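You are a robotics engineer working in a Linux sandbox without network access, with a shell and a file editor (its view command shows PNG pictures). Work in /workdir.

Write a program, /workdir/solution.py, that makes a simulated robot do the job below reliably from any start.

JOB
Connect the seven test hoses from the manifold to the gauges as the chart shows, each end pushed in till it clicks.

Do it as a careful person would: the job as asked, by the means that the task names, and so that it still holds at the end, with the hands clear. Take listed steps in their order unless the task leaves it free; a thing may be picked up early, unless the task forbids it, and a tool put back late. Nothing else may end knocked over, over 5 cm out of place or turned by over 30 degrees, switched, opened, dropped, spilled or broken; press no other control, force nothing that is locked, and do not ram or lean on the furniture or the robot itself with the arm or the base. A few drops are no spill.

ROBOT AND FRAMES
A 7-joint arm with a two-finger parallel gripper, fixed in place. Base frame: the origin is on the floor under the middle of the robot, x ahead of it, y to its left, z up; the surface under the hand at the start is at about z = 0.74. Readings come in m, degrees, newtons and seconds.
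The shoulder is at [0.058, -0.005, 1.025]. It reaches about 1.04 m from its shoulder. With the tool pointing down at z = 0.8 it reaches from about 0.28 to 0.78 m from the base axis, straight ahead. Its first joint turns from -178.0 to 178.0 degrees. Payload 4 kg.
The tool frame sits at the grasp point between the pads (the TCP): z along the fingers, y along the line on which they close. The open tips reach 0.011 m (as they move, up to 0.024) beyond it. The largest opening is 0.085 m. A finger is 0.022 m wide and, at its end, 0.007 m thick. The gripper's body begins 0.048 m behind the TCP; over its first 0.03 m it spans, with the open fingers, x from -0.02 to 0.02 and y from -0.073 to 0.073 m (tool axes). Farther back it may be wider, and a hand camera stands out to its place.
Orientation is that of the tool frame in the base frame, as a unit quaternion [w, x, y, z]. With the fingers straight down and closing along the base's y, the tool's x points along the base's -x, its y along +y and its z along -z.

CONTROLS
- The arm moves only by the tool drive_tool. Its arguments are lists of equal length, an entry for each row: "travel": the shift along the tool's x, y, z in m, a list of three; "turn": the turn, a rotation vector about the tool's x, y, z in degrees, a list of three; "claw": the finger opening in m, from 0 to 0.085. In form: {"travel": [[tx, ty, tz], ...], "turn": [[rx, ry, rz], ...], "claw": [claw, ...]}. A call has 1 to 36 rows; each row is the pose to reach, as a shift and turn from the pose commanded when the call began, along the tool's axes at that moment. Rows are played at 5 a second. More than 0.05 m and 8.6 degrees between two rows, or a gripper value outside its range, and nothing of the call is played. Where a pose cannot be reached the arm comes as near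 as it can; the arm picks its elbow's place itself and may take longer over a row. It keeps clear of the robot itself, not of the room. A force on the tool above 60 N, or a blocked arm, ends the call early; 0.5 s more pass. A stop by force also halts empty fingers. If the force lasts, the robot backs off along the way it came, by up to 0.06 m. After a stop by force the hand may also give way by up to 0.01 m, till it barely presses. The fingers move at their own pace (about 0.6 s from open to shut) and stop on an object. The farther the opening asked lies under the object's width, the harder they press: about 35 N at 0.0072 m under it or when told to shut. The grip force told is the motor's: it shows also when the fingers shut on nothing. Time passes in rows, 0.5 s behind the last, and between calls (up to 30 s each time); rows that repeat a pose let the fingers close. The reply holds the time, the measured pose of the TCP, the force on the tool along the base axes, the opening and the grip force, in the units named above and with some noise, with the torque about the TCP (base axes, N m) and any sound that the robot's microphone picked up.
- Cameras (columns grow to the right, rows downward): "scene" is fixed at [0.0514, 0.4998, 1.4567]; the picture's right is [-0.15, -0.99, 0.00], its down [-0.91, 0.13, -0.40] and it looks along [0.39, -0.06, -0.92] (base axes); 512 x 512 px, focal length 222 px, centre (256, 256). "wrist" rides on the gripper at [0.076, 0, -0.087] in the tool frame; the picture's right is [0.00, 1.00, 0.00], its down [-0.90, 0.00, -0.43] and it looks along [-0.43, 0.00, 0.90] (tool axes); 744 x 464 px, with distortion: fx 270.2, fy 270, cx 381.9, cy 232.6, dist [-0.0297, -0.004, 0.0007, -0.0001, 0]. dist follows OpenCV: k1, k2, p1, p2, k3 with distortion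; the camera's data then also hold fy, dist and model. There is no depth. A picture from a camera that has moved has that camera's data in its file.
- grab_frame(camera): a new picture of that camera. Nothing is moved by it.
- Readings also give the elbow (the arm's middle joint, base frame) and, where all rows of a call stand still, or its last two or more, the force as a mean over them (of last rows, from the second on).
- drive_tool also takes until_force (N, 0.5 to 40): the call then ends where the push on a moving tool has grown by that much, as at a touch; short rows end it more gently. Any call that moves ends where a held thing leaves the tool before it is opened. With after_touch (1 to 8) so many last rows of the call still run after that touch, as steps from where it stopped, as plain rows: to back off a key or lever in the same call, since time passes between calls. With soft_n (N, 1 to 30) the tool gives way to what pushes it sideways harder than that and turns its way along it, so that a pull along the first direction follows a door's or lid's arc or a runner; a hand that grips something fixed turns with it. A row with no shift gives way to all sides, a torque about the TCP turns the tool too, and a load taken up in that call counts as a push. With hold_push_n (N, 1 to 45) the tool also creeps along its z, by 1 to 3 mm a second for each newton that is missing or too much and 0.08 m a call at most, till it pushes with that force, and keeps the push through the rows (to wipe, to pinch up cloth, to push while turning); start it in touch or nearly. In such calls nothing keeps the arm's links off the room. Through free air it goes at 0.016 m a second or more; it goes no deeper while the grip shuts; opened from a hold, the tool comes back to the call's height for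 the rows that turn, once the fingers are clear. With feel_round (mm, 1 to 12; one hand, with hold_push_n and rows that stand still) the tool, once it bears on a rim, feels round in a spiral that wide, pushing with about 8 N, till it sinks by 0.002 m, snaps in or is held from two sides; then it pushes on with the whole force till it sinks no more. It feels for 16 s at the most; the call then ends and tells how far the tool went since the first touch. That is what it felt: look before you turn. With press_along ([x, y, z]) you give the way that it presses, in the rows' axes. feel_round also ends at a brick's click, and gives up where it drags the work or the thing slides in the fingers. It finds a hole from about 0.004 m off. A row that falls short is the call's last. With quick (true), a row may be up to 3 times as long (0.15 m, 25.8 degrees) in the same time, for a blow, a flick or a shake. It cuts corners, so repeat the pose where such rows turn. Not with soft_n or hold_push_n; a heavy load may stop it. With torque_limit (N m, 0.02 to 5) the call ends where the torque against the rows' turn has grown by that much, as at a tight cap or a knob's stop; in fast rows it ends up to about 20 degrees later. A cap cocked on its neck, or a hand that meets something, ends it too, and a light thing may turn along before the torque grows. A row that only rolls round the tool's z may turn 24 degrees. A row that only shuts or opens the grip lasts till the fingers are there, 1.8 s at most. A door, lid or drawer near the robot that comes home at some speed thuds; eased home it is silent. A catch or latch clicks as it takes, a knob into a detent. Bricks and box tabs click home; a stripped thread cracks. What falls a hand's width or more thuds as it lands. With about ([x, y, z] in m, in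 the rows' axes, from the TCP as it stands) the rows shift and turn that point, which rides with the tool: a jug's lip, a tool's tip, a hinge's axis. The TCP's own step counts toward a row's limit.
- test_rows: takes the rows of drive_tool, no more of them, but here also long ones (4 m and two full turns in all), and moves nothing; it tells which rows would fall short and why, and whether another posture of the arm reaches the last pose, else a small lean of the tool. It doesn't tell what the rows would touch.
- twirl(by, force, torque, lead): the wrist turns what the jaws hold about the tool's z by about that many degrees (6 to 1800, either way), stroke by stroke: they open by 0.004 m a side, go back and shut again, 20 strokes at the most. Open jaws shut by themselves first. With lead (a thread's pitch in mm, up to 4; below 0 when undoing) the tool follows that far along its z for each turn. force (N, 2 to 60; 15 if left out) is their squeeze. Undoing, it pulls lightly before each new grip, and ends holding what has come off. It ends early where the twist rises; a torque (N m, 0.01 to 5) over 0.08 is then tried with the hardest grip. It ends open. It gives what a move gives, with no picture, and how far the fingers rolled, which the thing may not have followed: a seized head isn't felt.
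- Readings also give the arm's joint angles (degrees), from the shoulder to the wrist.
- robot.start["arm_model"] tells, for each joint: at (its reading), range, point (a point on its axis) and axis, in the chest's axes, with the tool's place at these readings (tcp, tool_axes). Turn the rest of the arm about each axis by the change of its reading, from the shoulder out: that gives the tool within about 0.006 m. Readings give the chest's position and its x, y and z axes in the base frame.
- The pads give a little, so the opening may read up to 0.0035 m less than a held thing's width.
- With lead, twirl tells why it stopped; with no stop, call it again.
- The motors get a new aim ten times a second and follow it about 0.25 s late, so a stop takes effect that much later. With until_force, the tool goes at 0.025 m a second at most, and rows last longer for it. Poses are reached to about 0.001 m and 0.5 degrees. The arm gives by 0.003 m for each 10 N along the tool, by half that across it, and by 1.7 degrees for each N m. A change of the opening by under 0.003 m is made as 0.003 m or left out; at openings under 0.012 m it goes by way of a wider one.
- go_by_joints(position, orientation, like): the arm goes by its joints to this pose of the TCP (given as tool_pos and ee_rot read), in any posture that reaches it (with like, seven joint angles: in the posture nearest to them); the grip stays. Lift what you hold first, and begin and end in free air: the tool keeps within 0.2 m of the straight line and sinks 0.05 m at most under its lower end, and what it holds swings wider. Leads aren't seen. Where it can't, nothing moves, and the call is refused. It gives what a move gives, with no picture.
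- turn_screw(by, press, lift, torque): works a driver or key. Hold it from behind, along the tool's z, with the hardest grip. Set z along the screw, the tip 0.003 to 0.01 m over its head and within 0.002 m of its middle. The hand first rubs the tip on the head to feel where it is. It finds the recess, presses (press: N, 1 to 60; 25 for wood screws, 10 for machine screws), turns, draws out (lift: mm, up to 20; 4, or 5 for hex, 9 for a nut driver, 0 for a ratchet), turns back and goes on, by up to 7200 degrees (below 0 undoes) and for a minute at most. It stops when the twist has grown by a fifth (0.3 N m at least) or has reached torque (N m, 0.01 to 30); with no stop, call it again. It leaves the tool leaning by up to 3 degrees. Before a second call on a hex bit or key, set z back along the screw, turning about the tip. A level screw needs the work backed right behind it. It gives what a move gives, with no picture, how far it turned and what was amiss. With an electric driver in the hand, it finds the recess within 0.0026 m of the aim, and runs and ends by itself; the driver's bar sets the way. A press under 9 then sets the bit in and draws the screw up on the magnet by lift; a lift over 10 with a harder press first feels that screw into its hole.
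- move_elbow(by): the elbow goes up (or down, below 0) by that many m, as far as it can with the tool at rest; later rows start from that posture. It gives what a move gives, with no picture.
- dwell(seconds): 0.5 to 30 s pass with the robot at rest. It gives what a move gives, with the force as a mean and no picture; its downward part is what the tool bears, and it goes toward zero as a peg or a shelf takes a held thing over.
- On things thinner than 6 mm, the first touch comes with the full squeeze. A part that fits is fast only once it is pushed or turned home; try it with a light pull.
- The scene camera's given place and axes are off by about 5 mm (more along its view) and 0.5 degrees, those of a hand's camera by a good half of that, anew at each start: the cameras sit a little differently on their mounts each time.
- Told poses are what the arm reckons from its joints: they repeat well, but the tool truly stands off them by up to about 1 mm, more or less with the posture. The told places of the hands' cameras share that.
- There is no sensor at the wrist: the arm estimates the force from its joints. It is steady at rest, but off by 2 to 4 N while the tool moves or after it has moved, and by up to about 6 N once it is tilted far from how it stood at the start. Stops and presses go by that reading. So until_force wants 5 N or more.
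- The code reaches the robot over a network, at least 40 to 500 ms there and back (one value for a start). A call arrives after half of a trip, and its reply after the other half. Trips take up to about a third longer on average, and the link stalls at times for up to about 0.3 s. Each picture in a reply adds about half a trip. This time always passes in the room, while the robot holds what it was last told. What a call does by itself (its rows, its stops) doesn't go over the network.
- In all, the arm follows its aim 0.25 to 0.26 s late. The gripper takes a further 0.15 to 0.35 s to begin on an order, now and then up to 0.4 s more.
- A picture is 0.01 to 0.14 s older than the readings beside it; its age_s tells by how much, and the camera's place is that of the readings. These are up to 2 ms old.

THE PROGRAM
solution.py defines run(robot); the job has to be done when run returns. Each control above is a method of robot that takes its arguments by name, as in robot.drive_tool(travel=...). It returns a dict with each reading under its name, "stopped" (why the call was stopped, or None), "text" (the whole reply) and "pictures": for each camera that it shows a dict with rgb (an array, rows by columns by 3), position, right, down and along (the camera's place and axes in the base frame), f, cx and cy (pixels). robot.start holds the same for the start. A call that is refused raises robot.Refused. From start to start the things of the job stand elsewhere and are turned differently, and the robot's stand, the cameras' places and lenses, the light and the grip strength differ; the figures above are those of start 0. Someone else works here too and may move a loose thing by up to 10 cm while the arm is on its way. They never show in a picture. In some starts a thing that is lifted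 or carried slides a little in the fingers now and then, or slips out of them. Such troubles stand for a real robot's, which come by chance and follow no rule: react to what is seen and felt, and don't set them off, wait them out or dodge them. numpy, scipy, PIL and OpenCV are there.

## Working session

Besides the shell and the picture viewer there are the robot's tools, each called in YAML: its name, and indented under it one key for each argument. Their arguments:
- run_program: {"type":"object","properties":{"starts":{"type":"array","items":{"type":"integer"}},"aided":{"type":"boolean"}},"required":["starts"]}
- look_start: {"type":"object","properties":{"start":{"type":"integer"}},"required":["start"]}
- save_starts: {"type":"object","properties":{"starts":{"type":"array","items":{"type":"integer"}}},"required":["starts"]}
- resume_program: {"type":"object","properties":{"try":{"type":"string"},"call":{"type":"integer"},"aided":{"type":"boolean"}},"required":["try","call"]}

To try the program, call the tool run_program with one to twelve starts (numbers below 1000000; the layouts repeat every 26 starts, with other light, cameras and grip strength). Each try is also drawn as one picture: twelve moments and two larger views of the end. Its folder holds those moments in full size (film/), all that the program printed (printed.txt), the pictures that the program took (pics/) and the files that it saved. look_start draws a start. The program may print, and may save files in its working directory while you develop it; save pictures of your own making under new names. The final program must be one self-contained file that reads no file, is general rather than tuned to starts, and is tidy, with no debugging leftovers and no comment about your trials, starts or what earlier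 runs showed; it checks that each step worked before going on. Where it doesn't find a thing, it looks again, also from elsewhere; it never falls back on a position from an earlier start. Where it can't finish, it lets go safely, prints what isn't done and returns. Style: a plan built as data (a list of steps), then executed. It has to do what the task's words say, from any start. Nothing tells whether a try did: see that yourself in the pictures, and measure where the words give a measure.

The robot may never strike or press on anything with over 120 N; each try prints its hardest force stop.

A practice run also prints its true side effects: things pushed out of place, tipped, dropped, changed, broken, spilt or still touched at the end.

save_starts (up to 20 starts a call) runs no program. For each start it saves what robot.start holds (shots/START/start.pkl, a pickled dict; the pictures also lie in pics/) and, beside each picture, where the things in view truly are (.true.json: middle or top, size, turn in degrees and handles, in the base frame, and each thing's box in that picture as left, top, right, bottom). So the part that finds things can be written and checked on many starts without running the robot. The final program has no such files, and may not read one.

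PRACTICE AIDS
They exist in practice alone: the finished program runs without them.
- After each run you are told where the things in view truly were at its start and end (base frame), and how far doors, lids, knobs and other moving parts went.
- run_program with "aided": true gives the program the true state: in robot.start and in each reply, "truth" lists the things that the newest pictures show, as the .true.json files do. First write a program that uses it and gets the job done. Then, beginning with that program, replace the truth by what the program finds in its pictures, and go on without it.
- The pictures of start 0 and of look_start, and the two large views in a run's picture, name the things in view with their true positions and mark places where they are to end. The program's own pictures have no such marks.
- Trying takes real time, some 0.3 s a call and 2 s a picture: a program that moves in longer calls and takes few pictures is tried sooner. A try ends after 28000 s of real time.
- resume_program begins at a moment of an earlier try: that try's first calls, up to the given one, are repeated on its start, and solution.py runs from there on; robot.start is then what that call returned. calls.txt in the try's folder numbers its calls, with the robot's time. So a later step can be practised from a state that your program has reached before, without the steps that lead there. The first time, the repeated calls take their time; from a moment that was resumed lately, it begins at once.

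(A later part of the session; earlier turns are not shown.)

```bash
cd /workdir && cat src/a_base.py src/b_arm.py src/c_picture.py
```

```text
"""Connect the seven test hoses from the manifold to the gauges as the chart shows.

The bench frame has its origin on the table under the manifold's middle port,
x along the ports from A to G, y toward the gauges and z up.
"""
from collections import namedtuple
from functools import partial
from itertools import product

import cv2
import numpy as np
from scipy import ndimage, optimize, spatial
from scipy.spatial.transform import Rotation

TABLE = 0.74
PORT_HEIGHT = 0.042
PORT_PITCH = 0.045
GAUGE_ROW = 0.13
TABLE_EDGE = -0.165
HOSE_LENGTH = 0.336
MAST = np.array([-0.053, 0.177, 1.52])
HUES = {"red": 3, "orange": 28, "yellow": 71, "green": 142, "blue": 245}

# The chart: for each hose, its manifold port and its gauge.
CHART = {"red": ("A", "RELIEF"), "blue": ("B", "HIGH"), "yellow": ("C", "TOOL"), "green": ("D", "LOW"),
         "white": ("E", "INLET"), "orange": ("F", "PILOT"), "black": ("G", "RETURN")}
PORTS = [*"ABCDEFG", "HIGH", "LOW", "RELIEF", "PILOT", "TOOL", "RETURN", "INLET"]
ENDS = {colour: [PORTS.index(name) for name in names] for colour, names in CHART.items()}

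UP = np.array([0.0, 0.0, 1.0])
Pose = namedtuple("Pose", "p R")
Plug = namedtuple("Plug", "centre way score")
Hose = namedtuple("Hose", "points seen plugs")


class Setback(Exception):
    """A step did not work out and may be tried again."""


# ---------------------------------------------------------------- geometry

def unit(v):
    v = np.asarray(v, float)
    return v / np.maximum(np.linalg.norm(v, axis=-1, keepdims=True), 1e-12)


def dot(a, b):
    return (a * b).sum(-1)


def heading(angle):
    """Level unit vectors for angles in radians."""
    return np.stack([np.cos(angle), np.sin(angle), np.zeros_like(angle)], -1)


def at_height(points, height):
    """Points moved up or down to a height over the table."""
    return points * [1, 1, 0] + (TABLE + height) * UP


def turn(axis, degrees):
    return Rotation.from_rotvec(np.radians(degrees) * unit(axis)).as_matrix()


def frame(z, x):
    """Axes (as columns) with the given z, and x as near as can be to the given one."""
    z = unit(z)
    x = unit(x - z * dot(x, z)[..., None])
    return np.stack([x, np.cross(z, x), np.broadcast_to(z, x.shape)], -1)


def shifted(pose, by):
    return Pose(pose.p + by, pose.R)


def between(a, b, step=0.04, degrees=8.0):
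    """Poses from a (left out) to b, no farther apart than the given step and turn."""
    w = Rotation.from_matrix(a.R.T @ b.R).as_rotvec()
    n = int(np.ceil(max(np.linalg.norm(b.p - a.p) / step, np.degrees(np.linalg.norm(w)) / degrees, 0.5)))
    return [Pose(a.p + (b.p - a.p) * k / n, a.R @ Rotation.from_rotvec(w * k / n).as_matrix())
            for k in range(1, n + 1)]


def through(start, poses, step=0.04, degrees=8.0):
    rows = []
    for pose in poses:
        rows += between(rows[-1] if rows else start, pose, step, degrees)
    return rows


def pick_out(poses, k):
    return Pose(poses.p[k], poses.R[k])


def stacked(poses):
    return Pose(np.array([pose.p for pose in poses]), np.array([pose.R for pose in poses]))


def combinations(*choices):
    """Every combination of the choices, as one flat array for each."""
    return [values.ravel() for values in np.meshgrid(*choices)]


def over(value, limit):
    return np.maximum(value - limit, 0)


def curve(start, out, end, back):
    """Points on a smooth curve that leaves start by out and arrives at end against back."""
    t = np.linspace(0, 1, 60)[:, None]
    return (1 - t) ** 3 * start + 3 * t * (1 - t) * ((1 - t) * (start + out) + t * (end + back)) + t ** 3 * end


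def read_pose(reply):
    w, x, y, z = reply["ee_rot"]
    return Pose(np.array(reply["tool_pos"], float), Rotation.from_quat([x, y, z, w]).as_matrix())


def lattice(centre, ex, ey, half_x, half_y, step):
    """A grid of points in a plane, as rows along ey and columns along ex."""
    nx, ny = round(half_x / step), round(half_y / step)
    ys, xs = np.mgrid[-ny:ny + 1, -nx:nx + 1] * step
    return centre + xs[..., None] * ex + ys[..., None] * ey


# ---------------------------------------------------------------- the arm

class Kinematics:
    """The arm's joints, for many postures at once."""

    def __init__(self, start):
        model = start["arm_model"]
        axes, origin = np.array(start["chest axes"]).T, np.array(start["chest position"])
        self.zero = np.radians(model["at"])
        self.limit = np.radians(model["range"])
        self.points = np.array(model["point"]) @ axes.T + origin
        self.axes = unit(np.array(model["axis"]) @ axes.T)
        self.tool = Pose(axes @ model["tcp"] + origin, axes @ np.array(model["tool_axes"]).T)

    def forward(self, q):
        R, t = np.broadcast_to(np.eye(3), (len(q), 3, 3)), np.zeros((len(q), 3))
        points, axes = [], []
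        for i, (point, axis) in enumerate(zip(self.points, self.axes)):
            points.append(R @ point + t)
            axes.append(R @ axis)
            R = R @ Rotation.from_rotvec((q[:, i, None] - self.zero[i]) * axis).as_matrix()
            t = points[-1] - R @ point
        return R @ self.tool.p + t, R @ self.tool.R, np.stack(points, 1), np.stack(axes, 1)

    def mast_gap(self, q):
        """How far the arm's links stay from the mast on the pedestal and from its head."""
        tcp, _, points, _ = self.forward(q)
        corners = [points[:, 1], points[:, 3], points[:, 5], tcp]
        links = np.concatenate([np.linspace(a, b, 12) for a, b in zip(corners, corners[1:])])
        pole = np.linalg.norm((links - MAST)[..., :2], axis=-1) - 0.09
        return np.minimum(pole, np.linalg.norm(links - MAST - [0.04, 0, 0], axis=-1) - 0.125).min(0)

    def solve(self, p, R, margin=4.0):
        """Elbow-up postures for tool poses, and whether they reach them within the limits.

        Toward the mast, the elbow swivels so that the arm reaches around it.
        """
        wrist = p - 0.31 * R[:, :, 2] - self.points[0]
        q = np.tile([0.0, 0.6, 0.0, 1.4, 0.0, 1.0, 0.0], (len(p), 1))
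        bearing = np.arctan2(wrist[:, 1], wrist[:, 0])
        swivel = -np.clip(2 * (bearing - np.radians(80)), 0, np.radians(85))
        q[:, 0], q[:, 2] = bearing + swivel / 2, swivel
        axes = self.forward(q)[3]
        tool_z, forearm = R[:, :, 2], -axes[:, 4]
        hinge = unit(np.cross(forearm, tool_z))
        q[:, 4] = np.arctan2(dot(np.cross(axes[:, 5], hinge), axes[:, 4]), dot(axes[:, 5], hinge))
        q[:, 5] = np.arccos(np.clip(dot(forearm, tool_z), -1, 1))
        _, now, _, axes = self.forward(q)
        q[:, 6] = np.arctan2(dot(np.cross(now[:, :, 0], R[:, :, 0]), axes[:, 6]), dot(now[:, :, 0], R[:, :, 0]))
        low, high = (self.limit + np.radians([margin, -margin])).T
        low[3] = np.radians(12 + margin)
        for k in range(24):
            q = np.clip(q, low, high)
            tcp, now, points, axes = self.forward(q)
            error = np.hstack([p - tcp, 0.3 * Rotation.from_matrix(R @ now.transpose(0, 2, 1)).as_rotvec()])
            if k == 23:
                break
            J = np.concatenate([np.cross(axes, tcp[:, None] - points), 0.3 * axes], 2)
            drift = np.zeros_like(q)
            drift[:, 2] = 0.3 * (swivel - q[:, 2]) * (k < 14)
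            for _ in range(2):
                rest = error - np.einsum("nj,njk->nk", drift, J)
                gram = J.transpose(0, 2, 1) @ J + 2e-4 * np.eye(6)
                step = drift + (J @ np.linalg.solve(gram, rest[..., None]))[..., 0]
                free = ~(((q <= low) & (step < 0)) | ((q >= high) & (step > 0)))
                J, drift = J * free[..., None], drift * free
            q = q + step * np.minimum(1, 0.4 / np.maximum(abs(step).max(1, keepdims=True), 1e-9))
        return q, (np.linalg.norm(error, axis=1) < 0.002) & (abs(q[:, 2] - swivel) < np.radians(50)) & (self.mast_gap(q) > 0)


class Arm:
    """Moves the tool through poses given in the base frame and takes pictures."""

    def __init__(self, robot):
        self.robot = robot
        self.joints = Kinematics(robot.start)
        self.reply = robot.start
        self.aim = read_pose(robot.start)
        self.claw = 0.085
        self.clicks = self.pops = 0
        self.mount = np.zeros(6)
        self.balance = np.ones(3, np.float32)
        self.eyes = []
        self._note_eye(Picture(robot.start["pictures"]["wrist"]))

    @property
    def pose(self):
        return read_pose(self.reply)

    @property
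    def posture(self):
        return np.radians(self.reply["joint angles"])

    @property
    def force(self):
        return np.array(self.reply.get("mean force", self.reply["wrist_force"]))

    @property
    def opening(self):
        return self.reply["opening"]

    def _listen(self, reply):
        sounds = " ".join(line for line in reply["text"].splitlines() if line.startswith("heard"))
        self.clicks += "snap" in sounds or "click" in sounds
        self.pops += sounds.count("pop")
        if "pop" in sounds:
            self.aim = self.pose
            raise Setback("a plug was pulled out of its port")

    def _note(self, reply):
        self.reply = reply
        self._listen(reply)

    def _note_eye(self, picture):
        """Keep the hand camera's told pose in the tool frame, as a median over the pictures."""
        tool = self.pose
        self.eyes.append(np.c_[tool.R.T @ picture.told.R, tool.R.T @ (picture.told.p - tool.p)])
        eye = np.median(self.eyes, 0)
        self.eye = Pose(eye[:, 3], Rotation.from_matrix(eye[:, :3]).as_matrix())

    def _rows(self, rows):
        return {"travel": [(self.aim.R.T @ (row.p - self.aim.p)).tolist() for row in rows],
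                "turn": [Rotation.from_matrix(self.aim.R.T @ row.R).as_rotvec(degrees=True).tolist() for row in rows],
                "claw": [self.claw] * len(rows)}

    def move(self, *poses, claw=None, step=0.03, degrees=7.0, rest=0):
        """Go straight through the poses."""
        if claw is not None:
            self.claw = float(claw)
        rows = through(self.aim, poses or [self.aim], step, degrees)
        rows += rows[-1:] * rest
        while rows:
            part, rows = rows[:20], rows[20:]
            self._note(self.robot.drive_tool(**self._rows(part)))
            self.aim = part[-1]
            if self.reply["stopped"] or "out of reach" in self.reply["text"]:
                self.aim = self.pose
                raise Setback("the hand was stopped or fell short")

    def feel(self, shift, force, step):
        """Go straight by a shift, or till the hand meets something. Tells whether it did."""
        rows = between(self.aim, shifted(self.aim, shift), max(step, np.linalg.norm(shift) / 30))
        self._note(self.robot.drive_tool(**self._rows(rows), until_force=force))
        if "out of reach" in self.reply["text"]:
            self.aim = self.pose
            raise Setback("the hand fell short")
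        gone = unit(shift) * dot(self.pose.p - self.aim.p, unit(shift))
        self.aim = shifted(self.aim, gone) if self.reply["stopped"] else rows[-1]
        return bool(self.reply["stopped"])

    def swing(self, pose, posture):
        """Go to a pose in free air by the joints."""
        x, y, z, w = Rotation.from_matrix(pose.R).as_quat()
        try:
            self._note(self.robot.go_by_joints(position=pose.p.tolist(), orientation=[w, x, y, z],
                                               like=np.degrees(posture).tolist()))
        except self.robot.Refused:
            if min(pose.p[2], self.aim.p[2]) < TABLE + 0.14:
                raise Setback("the arm found no way to a pose") from None
            self.move(pose)
        self.aim = pose
        if self.reply["stopped"] or np.linalg.norm(self.pose.p - pose.p) > 0.005:
            self.aim = self.pose
            raise Setback("the arm was stopped on its way")

    def wait(self, seconds):
        self._note(self.robot.dwell(seconds=seconds))

    def look(self, camera="wrist"):
        reply = self.robot.grab_frame(camera=camera)
        self._listen(reply)
        picture = Picture(reply["pictures"][camera])
        if camera == "wrist":
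            self._note_eye(picture)
            axes = picture.told.R @ self.eye.R.T
            picture.tool = Pose(picture.told.p - axes @ self.eye.p, axes)
            picture.rgb *= self.balance
            picture.remount(self.mount)
            picture.hide_fingers(self.opening)
        return picture


# ---------------------------------------------------------------- pictures

def sample(image, uv):
    """Bilinear values of an image at pixel positions of any shape."""
    flat = np.asarray(uv, np.float32).reshape(-1, 2)
    padded = np.zeros((-(-max(len(flat), 1) // 1024) * 1024, 2), np.float32)
    padded[:len(flat)] = flat
    values = cv2.remap(image, padded.reshape(-1, 1024, 2), None, cv2.INTER_LINEAR, borderValue=0)
    return values.reshape(-1, *image.shape[2:])[:len(flat)].reshape(uv.shape[:-1] + image.shape[2:])


class Picture:
    """A picture with its camera's lens and place."""

    def __init__(self, data):
        self.rgb = np.array(data["rgb"], np.float32)
        self.focal = np.array([data["f"], data.get("fy", data["f"])])
        self.centre = np.array([data["cx"], data["cy"]])
        self.dist = np.array(data.get("dist", np.zeros(5)), float)
        axes = np.stack([data["right"], data["down"], data["along"]], 1)
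        self.told = Pose(np.array(data["position"], float), Rotation.from_matrix(axes).as_matrix())
        self.position, self.axes = self.told
        self.clear = np.ones(self.rgb.shape[:2], np.float32)
        self.tool = None
        self.maps = {}

    def remount(self, error):
        """Allow for a shift and turn of the camera on its mount."""
        self.position = self.told.p + self.told.R @ error[:3]
        self.axes = self.told.R @ Rotation.from_rotvec(error[3:]).as_matrix()

    def hide_fingers(self, opening):
        """Mark the part of the picture that the gripper covers."""
        outline = np.array([(-2, 22), (9, 22), (17, 7), (17, -14), (33, -18), (64, -70), (-50, -70), (-50, -47),
                            (-7, -47), (-7, -18), (-2, -16)]) / 1000
        for side in (-1, 1):
            points = np.c_[np.full(len(outline), 0.011), side * (outline[:, 0] + opening / 2), outline[:, 1]]
            uv = self.project(self.tool.p + points @ self.tool.R.T)
            cv2.fillPoly(self.clear, [uv.round().astype(np.int32)], 0)

    def project(self, points):
        local = ((points - self.position) @ self.axes).astype(np.float32)
        depth = np.maximum(local[..., 2], 1e-3)
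        x, y = local[..., 0] / depth, local[..., 1] / depth
        k1, k2, p1, p2, k3 = self.dist.tolist()
        r2 = np.minimum(x * x + y * y, 4.0)
        scale = 1 + r2 * (k1 + r2 * (k2 + r2 * k3)) + 2 * (p1 * y + p2 * x)
        (fx, fy), (cx, cy) = self.focal.tolist(), self.centre.tolist()
        return np.stack([(x * scale + p2 * r2) * fx + cx, (y * scale + p1 * r2) * fy + cy], -1)

    def shows(self, uv):
        """Whether pixels lie in the picture and beside the fingers."""
        return sample(self.clear, uv) > 0.99

    def rays(self, uv):
        lens = np.array([[self.focal[0], 0, self.centre[0]], [0, self.focal[1], self.centre[1]], [0, 0, 1]])
        flat = cv2.undistortPointsIter(np.asarray(uv, float).reshape(-1, 1, 2), lens, self.dist, None, None,
                                       (cv2.TERM_CRITERIA_COUNT, 12, 0))[:, 0]
        return unit(np.c_[flat, np.ones(len(flat))] @ self.axes.T)

    def tones(self):
        """Log colours, in which an edge looks the same in light and shade."""
        if "tones" not in self.maps:
            self.maps["tones"] = np.log(cv2.GaussianBlur(self.rgb, (0, 0), 0.6) + 25)
        return self.maps["tones"]

    def tint(self, colour):
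        """How strongly each pixel has a hose's colour, from 0 to about 1."""
        if colour not in self.maps:
            rgb = cv2.GaussianBlur(self.rgb, (0, 0), 0.7)
            warm, green = rgb[..., 0] - rgb[..., 1], rgb[..., 1] - rgb[..., 2]
            saturation = np.hypot(warm, green) / (rgb.max(2) + 15)
            if colour in HUES:
                off = abs((np.degrees(np.arctan2(green, warm)) - HUES[colour] + 180) % 360 - 180)
                width = 13 if colour in ("red", "orange") else 24
                tint = np.clip((saturation - 0.06) / 0.33, 0, 1.2) * np.clip((width - off) / 6 + 0.5, 0, 1)
            else:
                level, pure = (rgb.min(2), 225) if colour == "white" else (255 - rgb.max(2), 215)
                ground = cv2.medianBlur(np.clip(level, 0, 255).astype(np.uint8), 31).astype(np.float32)
                ground = np.minimum(ground, cv2.morphologyEx(level, cv2.MORPH_OPEN, np.ones((9, 9))))
                full = np.clip(pure - ground, 25, 80)
                tint = np.clip((level - ground - 3) / full, 0, 1.2) * np.clip((0.28 - saturation) / 0.1, 0, 1)
            self.maps[colour] = tint.astype(np.float32)
        return self.maps[colour]
```

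```bash
cd /workdir && cat src/d_bench.py src/e1_hose.py src/e2_grasp.py
```

```text
# ---------------------------------------------------------------- the bench

class Bench:
    """Where the manifold and the gauge box stand."""

    def __init__(self, x, y, yaw):
        self.origin = np.array([x, y, TABLE])
        self.yaw = yaw
        self.ey = heading(yaw)
        self.ex = np.cross(self.ey, UP)
        self.axes = np.stack([self.ex, self.ey, UP], 1)
        self.ports = self.world([[(i - 3) * PORT_PITCH, row, PORT_HEIGHT] for row in (0, GAUGE_ROW) for i in range(7)])

    def world(self, points):
        return self.origin + np.asarray(points) @ self.axes.T

    def local(self, points):
        return (points - self.origin) @ self.axes

    def surface(self, points):
        """The height of the table or fixture under points."""
        x, y, _ = np.moveaxis(self.local(points), -1, 0)
        manifold = PORT_HEIGHT * (abs(y + 0.002) < 0.027)
        gauges = np.interp(y, [0.1, 0.162, 0.235, 0.255], [PORT_HEIGHT, PORT_HEIGHT, 0.095, 0.095], 0, 0)
        return TABLE + (abs(x) < 0.162) * (manifold + gauges)


def spot_gauge_box(picture):
    """The bench pose that best explains the blue in a picture, and its score (0 to 1)."""
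    red, green, blue = np.moveaxis(picture.rgb + 8, 2, 0)
    blueness = np.clip(((blue - red) / (blue + red) - 0.08) / 0.12, 0, 1) * (blue > green)
    unseen = np.ones_like(blueness)
    xs = np.arange(-3, 4) * PORT_PITCH
    groups = [(1.0, [(1.1 * x, y, z) for x in xs for y, z in ((0.15, 0.042), (0.167, 0.047), (0.245, 0.095))]),
              (-0.5, [(x, 0.195, 0.08) for x in xs]),
              (-0.8, [(x, 0, 0.042) for x in xs] + [(x, 0.29, 0.095) for x in xs[::2]]
               + [(x, y, 0.02) for x in (-0.195, 0.195) for y in (0.11, 0.15, 0.2)])]
    bearing, radius, skew = combinations(
        np.radians(np.arange(-130, 130, 1.0)), np.arange(0.33, 0.8, 0.01), np.radians(np.arange(-40, 41, 4.0)))
    origin, ey = heading(bearing) * radius[:, None] + TABLE * UP, heading(bearing + skew)
    ex = np.cross(ey, UP)
    score = np.zeros(len(origin))
    for weight, points in groups:
        for x, y, z in points:
            uv = picture.project(origin + x * ex + y * ey + z * UP)
            score += weight / len(points) * (sample(blueness, uv) + 0.5 * (weight < 0) * (1 - sample(unseen, uv)))
    best = score.argmax()
    return Bench(*origin[best, :2], bearing[best] + skew[best]), score[best]


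def hole_map(picture, points, step):
    """How much each point of a grid looks like a dark port in its bright nut."""
    light = np.log(sample(picture.rgb[..., :2].sum(2), picture.project(points)) + 30)
    n = int(0.008 / step)
    radius = np.hypot(*np.mgrid[-n:n + 1, -n:n + 1]) * step
    hole, rim, nut = (np.clip((r - radius) / step + 0.5, 0, 1) for r in (0.0042, 0.0048, 0.007))
    kernel = (nut - rim) / (nut - rim).sum() - hole / hole.sum()
    return cv2.filter2D(light, -1, kernel.astype(np.float32))


def match_ports(picture, rough):
    """The bench pose near a rough one at which the fourteen ports match best, and its score."""
    step, middle = 0.001, np.array([0, GAUGE_ROW / 2, PORT_HEIGHT])
    grid = lattice(rough.world(middle), rough.ex, rough.ey, 0.22, 0.15, step)
    holes = cv2.GaussianBlur(np.clip(hole_map(picture, grid, step), 0, 0.6), (0, 0), 1.5)
    shifts = lattice(np.zeros(2), *np.eye(2), 0.05, 0.05, 0.002).reshape(-1, 2)
    best = (-1,)
    for skew in np.arange(-14, 14.1, 0.75):
        pattern = ((rough.local(rough.ports) - middle) @ turn(UP, skew).T)[:, :2]
        for scale in (0.975, 1.0, 1.025):
            score = sample(holes, (scale * pattern + shifts[:, None] + [0.22, 0.15]) / step).mean(1)
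            best = max(best, (score.max(), skew, *shifts[score.argmax()]))
    score, skew, x, y = best
    origin = rough.world(middle + [x, y, 0] - turn(UP, skew) @ middle)
    return Bench(*origin[:2], rough.yaw + np.radians(skew)), score


def spot_port(picture, port, reach):
    """The pixel of the empty port within reach of where it is expected, or None."""
    step, rim = 0.0004, 20
    grid = lattice(port, *np.eye(3)[:2], reach + rim * step, reach + rim * step, step)
    if not picture.shows(picture.project(grid[::4, ::4])).all():
        return None
    holes, grid = hole_map(picture, grid, step)[rim:-rim, rim:-rim], grid[rim:-rim, rim:-rim]
    if holes[1:-1, 1:-1].max() < max(holes.max(), 0.4):
        return None
    weight = np.maximum(holes - 0.85 * holes.max(), 0)[..., None]
    return picture.project((weight * grid).sum((0, 1)) / weight.sum())


def calibrate(pictures, rough):
    """The bench pose and the hand camera's mounting error that fit the ports seen in all pictures."""
    def misfit(values):
        ports = Bench(*values[:3]).ports
        for picture in pictures:
            picture.remount(values[3:])
        errors = [picture.project(ports[k]) - uv for picture, k, uv in sightings]
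        return np.concatenate(errors + [values[3:] * [60, 60, 30, 50, 50, 50]])

    def slopes(values):
        return np.stack([misfit(values + d) - misfit(values - d) for d in 1e-4 * np.eye(9)], 1) / 2e-4

    values = np.r_[rough.origin[:2], rough.yaw, np.zeros(6)]
    for reach in (0.009, 0.004):
        sightings = [(picture, k, spot_port(picture, port, reach))
                     for picture in pictures for k, port in enumerate(Bench(*values[:3]).ports)]
        sightings = [sighting for sighting in sightings if sighting[2] is not None]
        if len(sightings) < 30:
            raise Setback("too few ports were seen")
        values = optimize.least_squares(misfit, values, slopes, loss="cauchy", f_scale=0.5).x
        error = np.median(abs(misfit(values)))
    if error > 0.5:
        raise Setback("the ports that were seen do not fit together")
    return Bench(*values[:3]), values[3:]


# ---------------------------------------------------------------- hoses and plugs

LOOSE_CUES = {"hex outline": 0.2, "hex ridges": 0.1, "hex end": 0.1, "hex blots": -0.2, "nose": 0.1, "tip": 0.05,
              "ferrule": 0.1, "hose edges": 0.1, "collar edge": 0.05, "hose": 0.25, "collar": 0.1, "collar ends": 0.15,
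              "tinted ferrule": -0.12, "tinted hex": -0.08}
HELD_CUES = {"hex ridges": 0.25, "hex end": 0.15, "hex back": 0.1, "hex blots": -0.25, "nose": 0.25, "tip": 0.1,
             "ferrule": 0.1, "ferrule end": 0.08, "hose edges": 0.05, "collar sides": 0.07}


def across(way, upward=UP):
    """Two unit vectors square to a direction: one sideways, one upward."""
    first = unit(np.cross(upward + [1e-4, 2e-4, 0], way))
    return first, np.cross(way, first)


def hose_match(pictures, colour, points, ways):
    """How well the pictures show a hose of this colour running through points, from 0 to 1."""
    total, weight = 0.0, 0.0
    for picture in pictures:
        side = 0.005 * unit(np.cross(ways, points - picture.position))
        uv = picture.project(np.stack([points, points + side, points - side]))
        middle, left, right = sample(picture.tint(colour), uv)
        seen = picture.shows(uv[0])
        total = total + seen * np.sqrt(np.clip(middle - 0.8 * np.maximum(left, right), 0, 1) + 0.01)
        weight = weight + seen
    return ((total + 0.15) / (weight + 0.6)) ** 2


def trace_hose(pictures, colour, start, way, ceiling, length=HOSE_LENGTH, step=0.006, beam=300):
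    """Follow a hose in space from one ferrule. Gives its points and how well each was seen."""
    bends = np.radians([0] + [9] * 6 + [19] * 6 + [31] * 6)[:, None]
    around = np.radians([0] + [*range(0, 360, 60), *range(30, 360, 60), *range(0, 360, 60)])[:, None]
    paths, seen, ways, gain = start[None, None], np.ones((1, 1)), way[None], np.zeros(1)
    for _ in range(round(length / step)):
        first, second = (axis[:, None] for axis in across(ways))
        ways = np.cos(bends) * ways[:, None] + np.sin(bends) * (np.cos(around) * first + np.sin(around) * second)
        points = paths[:, -1, None] + step * ways
        match = hose_match(pictures, colour, points, ways)
        height = points[..., 2] - TABLE
        astray = 100 * np.maximum(0.002 - height, 0) + 8 * np.maximum(height - ceiling, 0)
        gain = (gain[:, None] + 0.7 * np.tanh(match / 0.4) - 0.9 * bends[:, 0] ** 2 - astray).ravel()
        points, ways, match = points.reshape(-1, 3), ways.reshape(-1, 3), match.ravel()
        order = np.argsort(-gain)[:8 * beam]
        cells = np.round(np.c_[points[order] / 0.0025, ways[order] / 0.3]) @ 307.0 ** np.arange(6)
        keep = order[np.sort(np.unique(cells, return_index=True)[1])[:beam]]
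        parents = keep // len(bends)
        paths = np.concatenate([paths[parents], points[keep, None]], 1)
        seen, ways, gain = np.c_[seen[parents], match[keep]], ways[keep], gain[keep]
    return paths[0], seen[0]


def plug_cues(picture, colour, centre, way, roll, weights, upward=UP):
    """For plug poses, how well one picture shows their outline and colours, and what its word is worth.

    At a roll of zero, a flat of the hexagon faces upward.
    """
    sight = centre - picture.position
    side = unit(np.cross(way, sight))
    front = np.cross(way, side)
    axes = np.stack([way, side, front], 1) / 1000
    pixel = np.linalg.norm(sight, axis=1)[:, None, None] / picture.focal[0]
    first, second = across(way, upward)
    twist = (roll + np.arctan2(dot(front, first), dot(front, second)) + np.pi / 6) % (np.pi / 3) - np.pi / 6
    twist = np.degrees(twist)[:, None]

    def surface(along, radius, angle):
        """Points on the plug: mm along it, mm from its axis, degrees from the side that faces the camera."""
        local = np.broadcast_arrays(along, radius * np.sin(np.radians(angle)), radius * np.cos(np.radians(angle)))
        return centre[:, None] + np.stack(local, -1) @ axes

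    def contrast(one, other):
        uv = picture.project(np.stack([one, other]))
        one, other = sample(picture.tones(), uv)
        seen = picture.shows(uv).all(0)
        jump = np.linalg.norm(((one - other) * seen[..., None]).sum(1), axis=1) / np.maximum(seen.sum(1), 1)
        return np.where(seen.any(1), jump / (jump + 0.2), 0.4)

    def edge(points, normal):
        return contrast(points + pixel * normal[:, None], points - pixel * normal[:, None])

    def sides(along, radius, angles=(-90, 90)):
        return np.mean([edge(surface(np.array(along), radius, angle), side) for angle in angles], 0)

    def tint(along, radius, angle):
        uv = picture.project(surface(np.array(along), np.array(radius), np.array(angle)))
        return np.where(picture.shows(uv), np.minimum(sample(picture.tint(colour), uv), 1), 0.4).mean(1)

    def face(along, angles):
        """Points on the hexagon's flats."""
        angles = np.array(angles)
        return surface(along, 7.5 / np.cos(np.radians((angles + 30) % 60 - 30)), twist + angles)

    stub, hexagon = [-27.5, -30, -33], [-6, -1, 5, 10]
    cues = {
        "hex outline": lambda: sides(hexagon, 8.66, (twist - 90, twist + 90)),
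        "hex ridges": lambda: (sides([-6, -3, 0], 8.66, (twist - 30, twist + 30))
                               + sides([4, 7, 10], 8.66, (twist - 30, twist + 30))) / 2,
        "hex end": lambda: np.mean([edge(face(12.2, [a - 12, a + 12]), way) for a in (-60, 0, 60)], 0),
        "hex back": lambda: np.mean([edge(face(-8.2, [a - 12, a + 12]), way) for a in (-60, 0, 60)], 0),
        "hex blots": lambda: np.mean([contrast(face(a, [b]), face(a + 5, [-b])) for a in (-6, -1, 5) for b in (-15, 15)], 0),
        "nose": lambda: sides([17, 19, 21, 23], 3.5),
        "tip": lambda: edge(surface(25, 2.6, np.array([-40, 0, 40])), way),
        "ferrule": lambda: sides([-23, -20, -17], 4.4),
        "ferrule end": lambda: edge(surface(-24.6, 4.4, np.array([-50, -25, 0, 25, 50])), way),
        "hose edges": lambda: sides(stub, 2.3),
        "collar edge": lambda: edge(face(-8.5, [-55, -28, 0, 28, 55]), way),
        "collar sides": lambda: sides([-11.7, -10.3], 6),
        "hose": lambda: tint(stub, 0, 0) - 0.8 * np.maximum(tint(stub, 6, -90), tint(stub, 6, 90)),
        "collar": lambda: tint(-11, 6, [-30, 0, 30]),
        "collar ends": lambda: np.minimum(tint(-11, 6, [-55, -70]), tint(-11, 6, [55, 70])),
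        "tinted ferrule": lambda: tint([-22.5, -22.5, -20, -20], 4.4, [-15, 15, -30, 30]),
        "tinted hex": lambda: tint([-5, -5, -5, 3], 7.5, [-40, 0, 40, 0]),
    }
    in_view = picture.shows(picture.project(surface(np.arange(-30, 30, 10), 0, 0))).mean(1)
    score = sum(weight * cues[name]() for name, weight in weights.items())
    return score, in_view ** 2 / np.maximum(pixel[:, 0, 0], 0.0007)


def plug_match(pictures, colour, centre, way, roll, weights=LOOSE_CUES):
    """How well plug poses explain the pictures: about 0.7 for a plug, under 0.45 for anything else."""
    total, weight = 0.0, 250.0
    for picture in pictures:
        if picture.shows(picture.project(centre)).any():
            score, worth = plug_cues(picture, colour, centre, way, roll, weights)
            total, weight = total + worth * score, weight + worth
    return total / weight + np.zeros(len(centre))


def climb(score, spread, rounds, count):
    """The values that score best, found by sampling around the best so far."""
    random = np.random.default_rng(0)
    mean, cover = np.zeros(len(spread)), np.diag(np.square(spread))
    for _ in range(rounds):
        tries = random.multivariate_normal(mean, cover, count)
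        scores = score(tries)
        best = tries[np.argsort(-scores)[:count // 8]]
        cover = 0.75 * (best - mean).T @ (best - mean) / len(best) + 0.15 * cover
        mean = best.mean(0)
    return mean, float(scores.max())


def varied(plug, changes, upward=UP):
    """Centres and directions of a plug shifted along, beside and above itself and turned sideways and upward."""
    axes = np.stack([plug.way, *across(plug.way, upward)])
    return plug.centre + changes[..., :3] @ axes, unit(plug.way + changes[..., 3:5] @ axes[1:])


def fit_plug(pictures, colour, guess, spread=1.0, count=160):
    """Refine the pose of a loose plug."""
    def score(changes):
        centres, ways = varied(guess, changes)
        lowest = centres[:, 2] + np.minimum(0.013 * ways[:, 2] - 0.006, 0.025 * ways[:, 2] - 0.002)
        return plug_match(pictures, colour, centres, ways, changes[:, 5]) - 30 * np.maximum(TABLE - lowest, 0)

    change, best = climb(score, np.r_[spread * np.array([0.003, 0.0015, 0.0015, 0.14, 0.14]), 0.5], 9, count)
    return Plug(*varied(guess, change), best)


def fit_held(picture, guess, play):
    """Refine the pose (tool frame) of a plug in the fingers. Toward the camera it is given only some play."""
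    spread = np.array([0.003, 0.0005, 0.001 * play, 0.07, 0.1 * play, 0.25])
    vary = partial(varied, guess._replace(centre=guess.centre * [1, 0, 1]), upward=np.array([1.0, 0, 0]))

    def score(changes):
        centres, ways, _ = in_base(Plug(*vary(changes), 0), picture.tool)
        match = plug_cues(picture, None, centres, ways, changes[:, 5], HELD_CUES, picture.tool.R[:, 0])[0]
        return match - 0.004 * np.square(changes / spread).sum(1)

    change, best = climb(score, spread, 14, 1200)
    return Plug(*vary(change), best)


def best_plugs(pictures, colour, centres, ways, count):
    """The best few distinct plugs among many guesses, each refined."""
    score = plug_match(pictures, colour, centres, ways, 0.0)
    plugs = []
    while len(plugs) < count and score.max() > 0:
        k = score.argmax()
        plugs.append(fit_plug(pictures, colour, Plug(centres[k], ways[k], 0)))
        score[(np.linalg.norm(centres - centres[k], axis=1) < 0.012) & (ways @ ways[k] > 0.7)] = 0
    return sorted(plugs, key=lambda plug: -plug.score)


def follow_hose(pictures, colour, plug, ceiling):
    """The hose that leaves a known plug, with the plug at its other end."""
    points, seen = trace_hose(pictures, colour, plug.centre - 0.025 * plug.way, -plug.way, ceiling)
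    random = np.random.default_rng(0)
    ends = random.integers(len(points) - 9, len(points), 900)
    ways = unit(unit(points[ends] - points[ends - 2]) + random.normal(0, 0.2, (900, 3)))
    centres = points[ends] + ways * random.uniform(0.022, 0.04, (900, 1)) + random.normal(0, 0.001, (900, 3))
    return Hose(points, seen, [plug] + best_plugs(pictures, colour, centres, ways, 2)[:1])


def rating(hose):
    """How sure a found hose is: about 3 for a true one."""
    return 2 * hose.seen.mean() + sum(plug.score for plug in hose.plugs) if hose else 0.0


def find_plugs(pictures, colour, bench):
    """The likeliest plugs of this colour that lie anywhere on the bench."""
    grid = lattice(bench.world([0, 0.05, 0]), bench.ex, bench.ey, 0.6, 0.33, 0.0025).reshape(-1, 3)
    grid[:, 2] = bench.surface(grid)
    grid = np.vstack([grid + height * UP for height in (0.005, 0.012, 0.02)])
    tint, seen = np.zeros((2, len(grid)))
    for picture in pictures:
        uv = picture.project(grid)
        tint, seen = tint + sample(picture.tint(colour) * picture.clear, uv), seen + picture.shows(uv)
    grid = grid[(tint > 0.35 * (0.5 + seen)) & (seen > 1)]
    ways = heading(np.radians(np.arange(0, 360, 15.0)))
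    points, ways = np.repeat(grid, len(ways), 0), np.tile(ways, (len(grid), 1))
    ways = unit(ways - over(points[:, 2] - bench.surface(points), 0.007)[:, None] / 0.04 * UP)
    for back in (0, 0.007, 0.014):
        if len(points):
            keep = hose_match(pictures, colour, points - back * ways, ways) > 0.25
            points, ways = points[keep], ways[keep]
    plugs = best_plugs(pictures, colour, points + 0.028 * ways + 0.001 * UP, ways, 5) if len(points) else []
    return [plug for plug in plugs if plug.score > 0.42]


def find_hose(pictures, colour, bench, ceiling=0.012):
    """A loose hose of this colour anywhere on the bench, or None."""
    hoses = [follow_hose(pictures, colour, plug, ceiling) for plug in find_plugs(pictures, colour, bench)[:3]]
    return max(hoses, key=rating, default=None)


# ---------------------------------------------------------------- grasps

Grasp = namedtuple("Grasp", "tilt roll depth claw flip")
READY = 0.03
FINGERTIP = 0.0244
PAD = np.array([-0.006, 0, 0.021])
SQUARE = Grasp(np.radians(56), 0, 0, 0.028, 1)


def grasp_pose(plug, grasp):
    """The tool pose that takes a plug by its hexagon, leaning back over the hose. Either may be arrays.

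    The depth tells how far the gripping point of the pads lies past the plug's axis.
    """
    tilt, roll, depth, _, flip = (np.asarray(value, float)[..., None] for value in grasp)
    side, up = across(plug.way)
    normal = np.cos(roll) * up + np.sin(roll) * side
    axes = frame(np.sin(tilt) * plug.way - np.cos(tilt) * normal, flip * (np.cos(tilt) * plug.way + np.sin(tilt) * normal))
    return Pose(plug.centre - depth * normal - axes @ PAD, axes)


def settled(plug):
    """A plug that seems to lie flat on the table, laid exactly so."""
    if abs(plug.way[2]) > 0.1 or plug.centre[2] > TABLE + 0.0105:
        return plug
    return Plug(at_height(plug.centre, 0.0075), unit(plug.way * [1, 1, 0]), plug.score)


def in_tool(plug, tool):
    return Plug(tool.R.T @ (plug.centre - tool.p), tool.R.T @ plug.way, plug.score)


def in_base(held, tool):
    return Plug(tool.p + (tool.R @ held.centre[..., None])[..., 0], (tool.R @ held.way[..., None])[..., 0], held.score)


def tip_of(plug):
    return plug.centre + 0.025 * plug.way


def holding(held, tip, way, lean):
    """The tool pose that puts a held plug's tip at a place, pointing one way, with the hand on the side of lean."""
    axes = frame(way, lean) @ frame(held.way, -UP).T
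    return Pose(tip - axes @ tip_of(held), axes)


def pushing_grip():
    """A plug in the tool frame when the fingers are shut on its ferrule, their corners behind the hexagon."""
    way = np.array([np.sin(np.radians(40)), 0, np.cos(np.radians(40))])
    return Plug(np.array([0.011, 0, FINGERTIP]) + 0.012 * way, way, 1.0)
```

```bash
cd /workdir && cat src/f_room.py src/g_motion.py src/h_finder.py
```

```text
# ---------------------------------------------------------------- clearance

FINGER = [(x, y, z, 0) for x in (-11, 0, 11) for y in (0, 7) for z in (24, 14)] + [
    (x * side, y, z, radius) for side in (-1, 1)
    for x, y, z, radius in ((4, 7, 2, 8), (4, 7, -13, 8), (6, 20, -28, 12), (6, 8, -40, 13), (6, 34, -55, 14))]
BODY = [(0, -25, -70, 22), (0, 0, -70, 22), (0, 25, -70, 22), (85, -10, -95, 22), (85, 10, -95, 22),
        (55, 0, -100, 18), (55, -25, -150, 27), (55, 25, -150, 27), (-42, 0, -98, 25)] + [
    (0, 0, z, 46) for z in range(-115, -340, -40)]


def hand_balls(opening):
    """Centres (tool frame) and radii of balls that make up the hand."""
    fingers = [(x, side * (y + 500 * opening), z, radius) for x, y, z, radius in FINGER for side in (-1, 1)]
    balls = np.array(fingers + BODY) / 1000
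    return balls[:, :3], balls[:, 3]


def outside(*beyond):
    """Signed distance from a box, given how far points lie beyond it along each axis."""
    beyond = np.stack(np.broadcast_arrays(*beyond))
    return np.linalg.norm(np.maximum(beyond, 0), axis=0) + np.minimum(beyond.max(0), 0)


def hose_gap(points, hoses):
    """Distance from hoses and their loose plugs."""
    gap = np.full(points.shape[:-1], 0.1)
    plugs = [plug.centre + along * plug.way for hose in hoses for plug in hose.plugs
             for along in (-0.017, -0.007, 0.002, 0.009, 0.018)]
    for cloud, radius in (([point for hose in hoses for point in hose.points], 0.0025), (plugs, 0.008)):
        if cloud:
            gap = np.minimum(gap, spatial.cKDTree(cloud).query(points, distance_upper_bound=0.11)[0] - radius)
    return gap


def without(hose, handle):
    """A hose less the plug or stretch that is to be taken."""
    along = (hose.points - handle.centre) @ handle.way
    beside = np.linalg.norm(hose.points - handle.centre - along[:, None] * handle.way, axis=1)
    return Hose(hose.points[(abs(along) > 0.045) | (beside > 0.004 + 0.25 * abs(along))], None,
                [plug for plug in hose.plugs if np.linalg.norm(plug.centre - handle.centre) > 0.008])


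def guessed(points):
    """A hose that is believed to run through points, but has not been seen there."""
    return Hose(points, np.zeros(len(points)), [])


def arch(ferrule, other):
    return guessed(curve(ferrule, 0.17 * UP, other, 0.17 * UP))


def trailing(ferrule, end):
    return guessed(curve(ferrule, 0.13 * UP, end, 0.3 * (ferrule - end)))


def outline(hose):
    """The points of a hose and its plugs, and how well each showed."""
    plugs = [plug.centre + along * plug.way for plug in hose.plugs for along in np.arange(-0.018, 0.025, 0.006)]
    return np.vstack([hose.points, *plugs]), np.r_[hose.seen, np.full(len(plugs), 0.5)]


def crossings(upper, lower):
    """How many more times one hose passes over another than under it."""
    (a, a_seen), (b, b_seen) = outline(upper), outline(lower)
    apart = np.linalg.norm((a[:, None] - b)[..., :2], axis=-1)
    places, count = ndimage.label(apart < 0.0075, np.ones((3, 3)))
    total = 0
    for i, j in ndimage.minimum_position(apart, places, range(1, count + 1)):
        if apart[i, j] < 0.0043:
            here, there = slice(max(i - 1, 0), i + 2), slice(max(j - 1, 0), j + 2)
            total += np.sign(125 * (a[here, 2].mean() - b[there, 2].mean()) + a_seen[here].min() - b_seen[there].min())
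    return total


class Room:
    """What is known to be on the bench, and how far the hand stays from it."""

    def __init__(self, bench):
        self.bench = bench
        self.hoses = {}
        self.seated = {}
        self.misses = []

    def anchors(self, colour):
        return [port for port, owner in self.seated.items() if owner == colour]

    def seated_plug(self, port):
        return Plug(self.bench.ports[port] + 0.013 * UP, -UP, 1.0)

    def ferrule(self, port):
        return self.bench.ports[port] + 0.038 * UP

    def others(self, colour):
        return [hose for name, hose in self.hoses.items() if name != colour]

    def hindering(self, colour):
        """The loose hoses that lie on this one, or where it is to go."""
        route = np.linspace(*self.bench.ports[ENDS[colour]], 20)
        own = self.hoses.get(colour)
        return [name for name, hose in self.hoses.items() if name != colour and not self.anchors(name)
                and (own and hose.plugs and crossings(hose, own) > 0
                     or np.linalg.norm((outline(hose)[0][:, None] - route)[..., :2], axis=-1).min() < 0.035)]

    def solid_gap(self, points):
        """Distance from the table, the fixtures, the seated plugs and the space left to the chart."""
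        x, y, z = np.moveaxis(self.bench.local(points), -1, 0)
        ends = abs(x) - 0.162
        gaps = [z, outside(ends, abs(y + 0.002) - 0.027, z - PORT_HEIGHT),
                outside(ends, abs(y - 0.1775) - 0.0775, z - PORT_HEIGHT),
                np.maximum(outside(ends, abs(y - 0.2085) - 0.0465, z - 0.105),
                           0.81 * (z - PORT_HEIGHT) - 0.59 * (y - 0.162) - 0.012),
                outside(ends - 0.023, np.minimum(abs(y + 0.002), abs(y - 0.178)) - 0.012, z - 0.01),
                outside(abs(x) - 0.42, 0.89 * (0.27 + 0.5 * over(z, 0.08) - y), z - 0.36)]
        for u, v, _ in self.bench.local(self.bench.ports[list(self.seated)]):
            away = np.hypot(x - u, y - v)
            gaps += [outside(away - 0.0087, z - 0.064), outside(away - 0.0045, z - 0.08)]
        return np.min(gaps, 0)

    def gaps(self, poses, opening, hoses):
        """For tool poses, the hand's least distance from solids, and that of its fingers and its body from hoses."""
        centres, radii = hand_balls(opening)
        points = poses.p[:, None] + centres @ poses.R.transpose(0, 2, 1)
        soft, fingers = hose_gap(points, hoses) - radii, centres[:, 2] > 0
        return (self.solid_gap(points) - radii).min(1), soft[:, fingers].min(1), soft[:, ~fingers].min(1)


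# ---------------------------------------------------------------- moving about the bench

def tilted(facing, tilt, roll=0.0):
    """Tool axes with x toward facing, the fingers tipped that way by tilt and sideways by roll (radians)."""
    tilt, roll = np.asarray(tilt)[..., None], np.asarray(roll)[..., None]
    down = np.sin(roll) * np.cross(UP, facing) - np.cos(roll) * UP
    return frame(np.sin(tilt) * facing + np.cos(tilt) * down, facing)


class Mover:
    """Chooses poses and ways for the hand that the arm can reach and that are clear of the room."""

    def __init__(self, arm):
        self.arm, self.room = arm, None
        self.random = np.random.default_rng(0)
        arm.move(claw=READY)
        self.sight = arm.look()

    def postures(self, poses):
        """Postures for tool poses, with a cost that is infinite out of reach and high near a limit."""
        q, reached = self.arm.joints.solve(poses.p, poses.R)
        _, _, swivel, elbow, twist, wrist, roll = abs(np.degrees(q)).T
        strain = (over(30, wrist) + over(wrist, 103) + over(30, elbow) + over(elbow, 130) + over(roll, 160)
                  + over(swivel, 15) / 5 + over(twist, 130)) / 15
        return q, np.where(reached, strain, np.inf)

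    def inward(self, place):
        return unit((self.arm.joints.points[0] - place) * [1, 1, 0])

    def travel(self, goal, carried=None):
        """Go to a pose by the joints, by way of raised poses where the direct way is not clear."""
        arm, hoses = self.arm, self.room.others(carried)
        ends = [shifted(pose, rise * UP + over(rise, 0.1) * self.inward(pose.p) * (self.reach(pose) > 0.62))
                for pose in (arm.pose, goal) for rise in ((0.0, 0.04, 0.08, 0.13) if carried else (0.0, 0.06, 0.13, 0.22))]
        q, strain = self.postures(stacked(ends))
        q[0], strain[0] = arm.posture, 0
        routes = [list(dict.fromkeys([0, out, 4 + back, 4])) for out in range(4) for back in range(4)]
        best = (-np.inf, None)
        for route in sorted(routes, key=lambda stops: (len(stops), sum(k % 4 for k in stops))):
            if np.isfinite(strain[route]).all():
                path = np.vstack([np.linspace(q[a], q[b], 25) for a, b in zip(route, route[1:])])
                solid, *soft = self.room.gaps(Pose(*arm.joints.forward(path)[:2]), arm.opening, hoses)
                soft = np.min(soft, 0)
                margin = min(solid.min() - min(0.03, 0.8 * solid[0], 0.8 * solid[-1]),
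                             0.1 * (soft.min() - min(0.025, soft[0] - 0.003, soft[-1] - 0.003)), 0)
                best = max(best, (margin, route), key=lambda option: option[0])
                if margin == 0:
                    break
        if best[0] < -0.005:
            raise Setback("there is no clear way to a pose")
        for k in best[1][1:]:
            arm.swing(ends[k], q[k])

    def reach(self, poses):
        """How far the wrist is from the shoulder."""
        return np.linalg.norm(poses.p - 0.31 * poses.R[..., 2] - self.arm.joints.points[1], axis=-1)

    def view(self, spot, region, facing=None, leeway=0.03, count=500):
        """Take a picture of a region's points with the hand camera as near as can be to a spot."""
        arm, random = self.arm, self.random
        facing = arm.pose.R[:, 0] if facing is None else facing
        veer = random.normal(0, 1, count) * random.choice([0.1, 0.5, 1.5], count)
        axes = tilted(heading(np.arctan2(facing[1], facing[0]) + veer), random.uniform(-0.35, 0.7, count),
                      random.normal(0, 0.25, count))
        inward = self.inward(spot)
        beyond = over(np.linalg.norm(spot - arm.joints.points[0]), 0.72)
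        stray = random.normal(0, leeway, (count, 3)) + random.exponential(leeway, (count, 1)) * (inward + UP / 2)
        stray = 2 * random.random((count, 1)) ** 2 * stray + random.uniform(0, 1.5 * beyond, (count, 1)) * inward
        poses = Pose(spot + stray - axes @ arm.eye.p, axes)
        local = (region - poses.p[:, None]) @ axes
        uv = self.sight.project(self.sight.tool.p + local @ self.sight.tool.R.T)
        hidden = 1 - np.mean([self.sight.shows(uv + [0, down]) for down in (-20, 0, 20)], (0, 2))
        solid, *soft = self.room.gaps(poses, READY, self.room.others(None))
        cost = (8 * hidden + np.linalg.norm(stray, axis=1) / leeway / 2 + abs(veer) + 2 * (1 + axes[:, 2, 2])
                + np.linalg.norm(uv.mean(1) - self.sight.centre + [0, 90], axis=1) / 300)
        cost[(solid < 0.025) | (np.min(soft, 0) < 0.025) | (self.reach(poses) > 0.72)] = np.inf
        order = np.argsort(cost)[:200]
        q, strain = self.postures(pick_out(poses, order))
        cost = cost[order] + strain + 0.3 * abs(q - arm.posture).max(1)
        for k in np.argsort(cost)[:4]:
            if np.isfinite(cost[k]):
                try:
                    self.travel(pick_out(poses, order[k]))
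                    return arm.look()
                except Setback:
                    continue
        return None

    def views(self, spots, region, facing=None):
        """Pictures from those of the spots that can be reached."""
        pictures = [self.view(spot, region, facing) for spot in spots]
        return [picture for picture in pictures if picture]


# ---------------------------------------------------------------- looking for things

SURE = 2.15


def trimmed(hose):
    """A hose less the plugs that are in doubt."""
    return hose._replace(plugs=[plug for plug in hose.plugs if plug.score > 0.5])


def end_rating(hose, ferrule):
    """How sure the free plug of a hose that leaves a seated ferrule is: about 1.2 for a true one."""
    joined = np.linalg.norm(hose.points[:6] - ferrule, axis=1).min() < 0.035
    return sum(plug.score + 0.5 * hose.seen[-22:].mean() + 0.1 * joined for plug in hose.plugs)


class Finder:
    """Keeps the room up to date by looking at it."""

    def __init__(self, mover):
        self.arm, self.mover = mover.arm, mover

    @property
    def room(self):
        return self.mover.room

    @property
    def bench(self):
        return self.room.bench

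    def find_bench(self):
        """Find the ports, and from them how the hand camera sits on its mount."""
        arm, mover = self.arm, self.mover
        mover.room = Room(spot_gauge_box(arm.look("scene"))[0])
        overview = mover.view(self.bench.world([0, 0.08, 0.38]), self.bench.ports, self.bench.ey)
        bench, score = match_ports(overview, self.bench) if overview else (None, 0)
        if score < 0.25:
            raise Setback("the ports are not where the gauge box seemed to be")
        mover.room = Room(bench)
        spots = (((-0.1, 0.05, 0.24), (-0.7, 0.7)), ((0, 0.11, 0.22), (0, 1)), ((0.1, 0.05, 0.24), (0.7, 0.7)),
                 ((0, -0.05, 0.26), (0, 1)))
        pictures = [mover.view(bench.world(spot), bench.ports, bench.axes[:, :2] @ facing) for spot, facing in spots]
        bench, arm.mount = calibrate([overview, *filter(None, pictures)], bench)
        mover.room = Room(bench)
        table = lattice(bench.world([0, 0.05, 0]), bench.ex, bench.ey, 0.4, 0.1, 0.005)
        uv = overview.project(table[abs(bench.local(table)[..., 0]) > 0.2])
        grey = np.median(sample(overview.rgb, uv[overview.shows(uv)]), 0)
        arm.balance = arm.balance * grey.mean() / grey

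    def survey(self, colours):
        """Look over the whole bench for these loose hoses."""
        bench, found = self.bench, {}
        for side in (-1, 1):
            pictures = []
            for x, y in ((0.3, -0.13), (0.18, -0.04), (0.32, 0.04), (0.18, 0.11), (0.3, 0.19))[::side]:
                strip = lattice(bench.world([side * 0.26, y, 0]), bench.ex, bench.ey, 0.16, 0.08, 0.04)
                pictures += self.mover.views([bench.world([side * x, y, 0.27])], strip.reshape(-1, 3), bench.ey)
            for colour in colours:
                hose = find_hose(pictures, colour, bench)
                if rating(hose) > max(rating(found.get(colour)), 1.9):
                    found[colour] = hose
        self.room.hoses.update({colour: trimmed(hose) for colour, hose in found.items()})
        return found

    def refresh(self, pictures, spared):
        """Find again those loose hoses that the pictures no longer show where they were."""
        for colour, hose in list(self.room.hoses.items()):
            if colour != spared and not self.room.anchors(colour):
                seen = np.sum([picture.shows(picture.project(hose.points)) for picture in pictures], 0) > 1
                match = hose_match(pictures, colour, hose.points, unit(np.gradient(hose.points, axis=0)))
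                if seen.sum() > 15 and (match[seen] < 0.2).mean() > 0.35:
                    hose = find_hose(pictures, colour, self.bench)
                    if rating(hose) > SURE:
                        self.room.hoses[colour] = trimmed(hose)

    def look_around(self, middle, region, facing, height, radius, count):
        """Pictures of a region from spots on a ring above its middle."""
        angles = np.arctan2(facing[1], facing[0]) + np.pi / 2 + np.arange(count) * 2 * np.pi / count
        return self.mover.views([*(at_height(middle, height) + radius * heading(angles))], region, facing)

    def locate_loose(self, colour):
        """Find a loose hose where it was last known, else anywhere. Gives the pictures that show it."""
        room, bench = self.room, self.bench
        for height, sure, ceiling in ((0.2, SURE, 0.012), (0.3, SURE, 0.08), (None, None, None), (0.22, 1.75, 0.08)):
            hose = room.hoses.get(colour)
            if height is None:
                self.survey([colour])
            elif hose:
                tips = [tip_of(plug) for plug in hose.plugs]
                middle = np.mean([*tips, hose.points.mean(0)], 0)
                facing = unit(sum(plug.way for plug in hose.plugs) + 0.7 * bench.ey)
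                region = np.vstack([hose.points[::8], *tips * 3])
                if not tips:
                    height, region = height + 0.05, np.vstack([region + 0.06 * heading(k * np.pi / 2) for k in range(4)])
                pictures = self.look_around(middle, region, facing, height, 0.4 * height, 2 if height < 0.27 else 3)
                hose = find_hose(pictures, colour, bench, ceiling)
                if rating(hose) > 1.75:
                    room.hoses[colour] = trimmed(hose)
                if rating(hose) > sure:
                    self.refresh(pictures, colour)
                    return pictures
        raise Setback(f"the {colour} hose was not found")

    def free_ends(self, pictures, colour, port):
        """The ways in which a hose may run from its seated end: as traced from there, and from each plug in sight."""
        hose = follow_hose(pictures, colour, self.room.seated_plug(port), 0.3)
        hoses = [hose._replace(plugs=hose.plugs[1:])]
        for plug in find_plugs(pictures, colour, self.bench)[:2]:
            if 0.03 < np.linalg.norm(plug.centre - self.bench.ports[port]) < 0.39:
                points, seen = trace_hose(pictures, colour, plug.centre - 0.025 * plug.way, -plug.way, 0.3)
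                hoses.append(Hose(points[::-1], seen[::-1], [plug]))
        return [hose._replace(plugs=[plug for plug in hose.plugs if plug.score > 0.65 or not self.deceptive(plug.centre)])
                for hose in hoses]

    def deceptive(self, point):
        """Whether a point lies on the lettering of the gauge box, or where the fingers have found no plug before."""
        x, y, z = self.bench.local(point)
        return (abs(x) < 0.17 and 0.095 < y < 0.125 and z < 0.052
                or any(np.linalg.norm(point - miss) < 0.02 for miss in self.room.misses))

    def locate_free_end(self, colour, port):
        """Follow a hose from its seated end to its other plug. Gives the pictures that show it."""
        bench, room, top = self.bench, self.room, self.bench.ports[port]
        end = room.hoses[colour].points[-1]
        away = unit((end - top) * [1, 1, 0])
        side = np.cross(UP, away)
        region = np.array([end + along * away + beside * side for along in (-0.08, 0, 0.08) for beside in (-0.07, 0.07)]
                          + [top, top + 0.12 * UP, (top + end) / 2 + 0.1 * UP])
        pictures = self.mover.views([at_height(end, 0.26) - 0.03 * away + 0.09 * k * side for k in (-1, 1)], region, bench.ey)
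        for attempt in range(4):
            hoses = self.free_ends(pictures, colour, port)
            hose = max(hoses, key=partial(end_rating, ferrule=room.ferrule(port)))
            if end_rating(hose, room.ferrule(port)) > 0.87 and trimmed(hose).plugs:
                break
            rooted = hoses[0].seen[:25].mean() > 0.35
            hose = hoses[0]._replace(plugs=[])
            if attempt == 3 and not rooted:
                raise Setback(f"the free end of the {colour} hose was not found")
            if attempt < 3:
                middle = hose.points[-3] if rooted else top + 0.14 * heading(attempt * 2.1 + bench.yaw)
                region = lattice(middle, bench.ex, bench.ey, 0.08, 0.08, 0.08).reshape(-1, 3)
                height = 0.22 + 0.04 * attempt if rooted else 0.36
                pictures = pictures[-4:] + self.look_around(middle, region, heading(bench.yaw + attempt), height, 0.09, 2)
        room.hoses[colour] = hose
        self.refresh(pictures, colour)
        return pictures

    def find_pulled_plugs(self):
        """After plugs were heard to come out, find the ports that have lost them."""
        bench, room = self.bench, self.room
        spots = [bench.world([x, y, 0.33]) for x, y in ((-0.13, -0.06), (0, -0.1), (0.13, -0.06), (0.17, 0.12), (-0.17, 0.12))]
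        pictures = self.mover.views(spots, bench.ports, bench.ey)
        holes = {port: sum(spot_port(picture, bench.ports[port], 0.003) is not None for picture in pictures)
                 for port in room.seated}
        for port in sorted(holes, key=holes.get, reverse=True)[:self.arm.pops]:
            if holes[port] > 1:
                del room.seated[port]
        self.arm.pops = 0

    def locate(self, colour):
        ports = self.room.anchors(colour)
        return self.locate_free_end(colour, ports[0]) if ports else self.locate_loose(colour)
```

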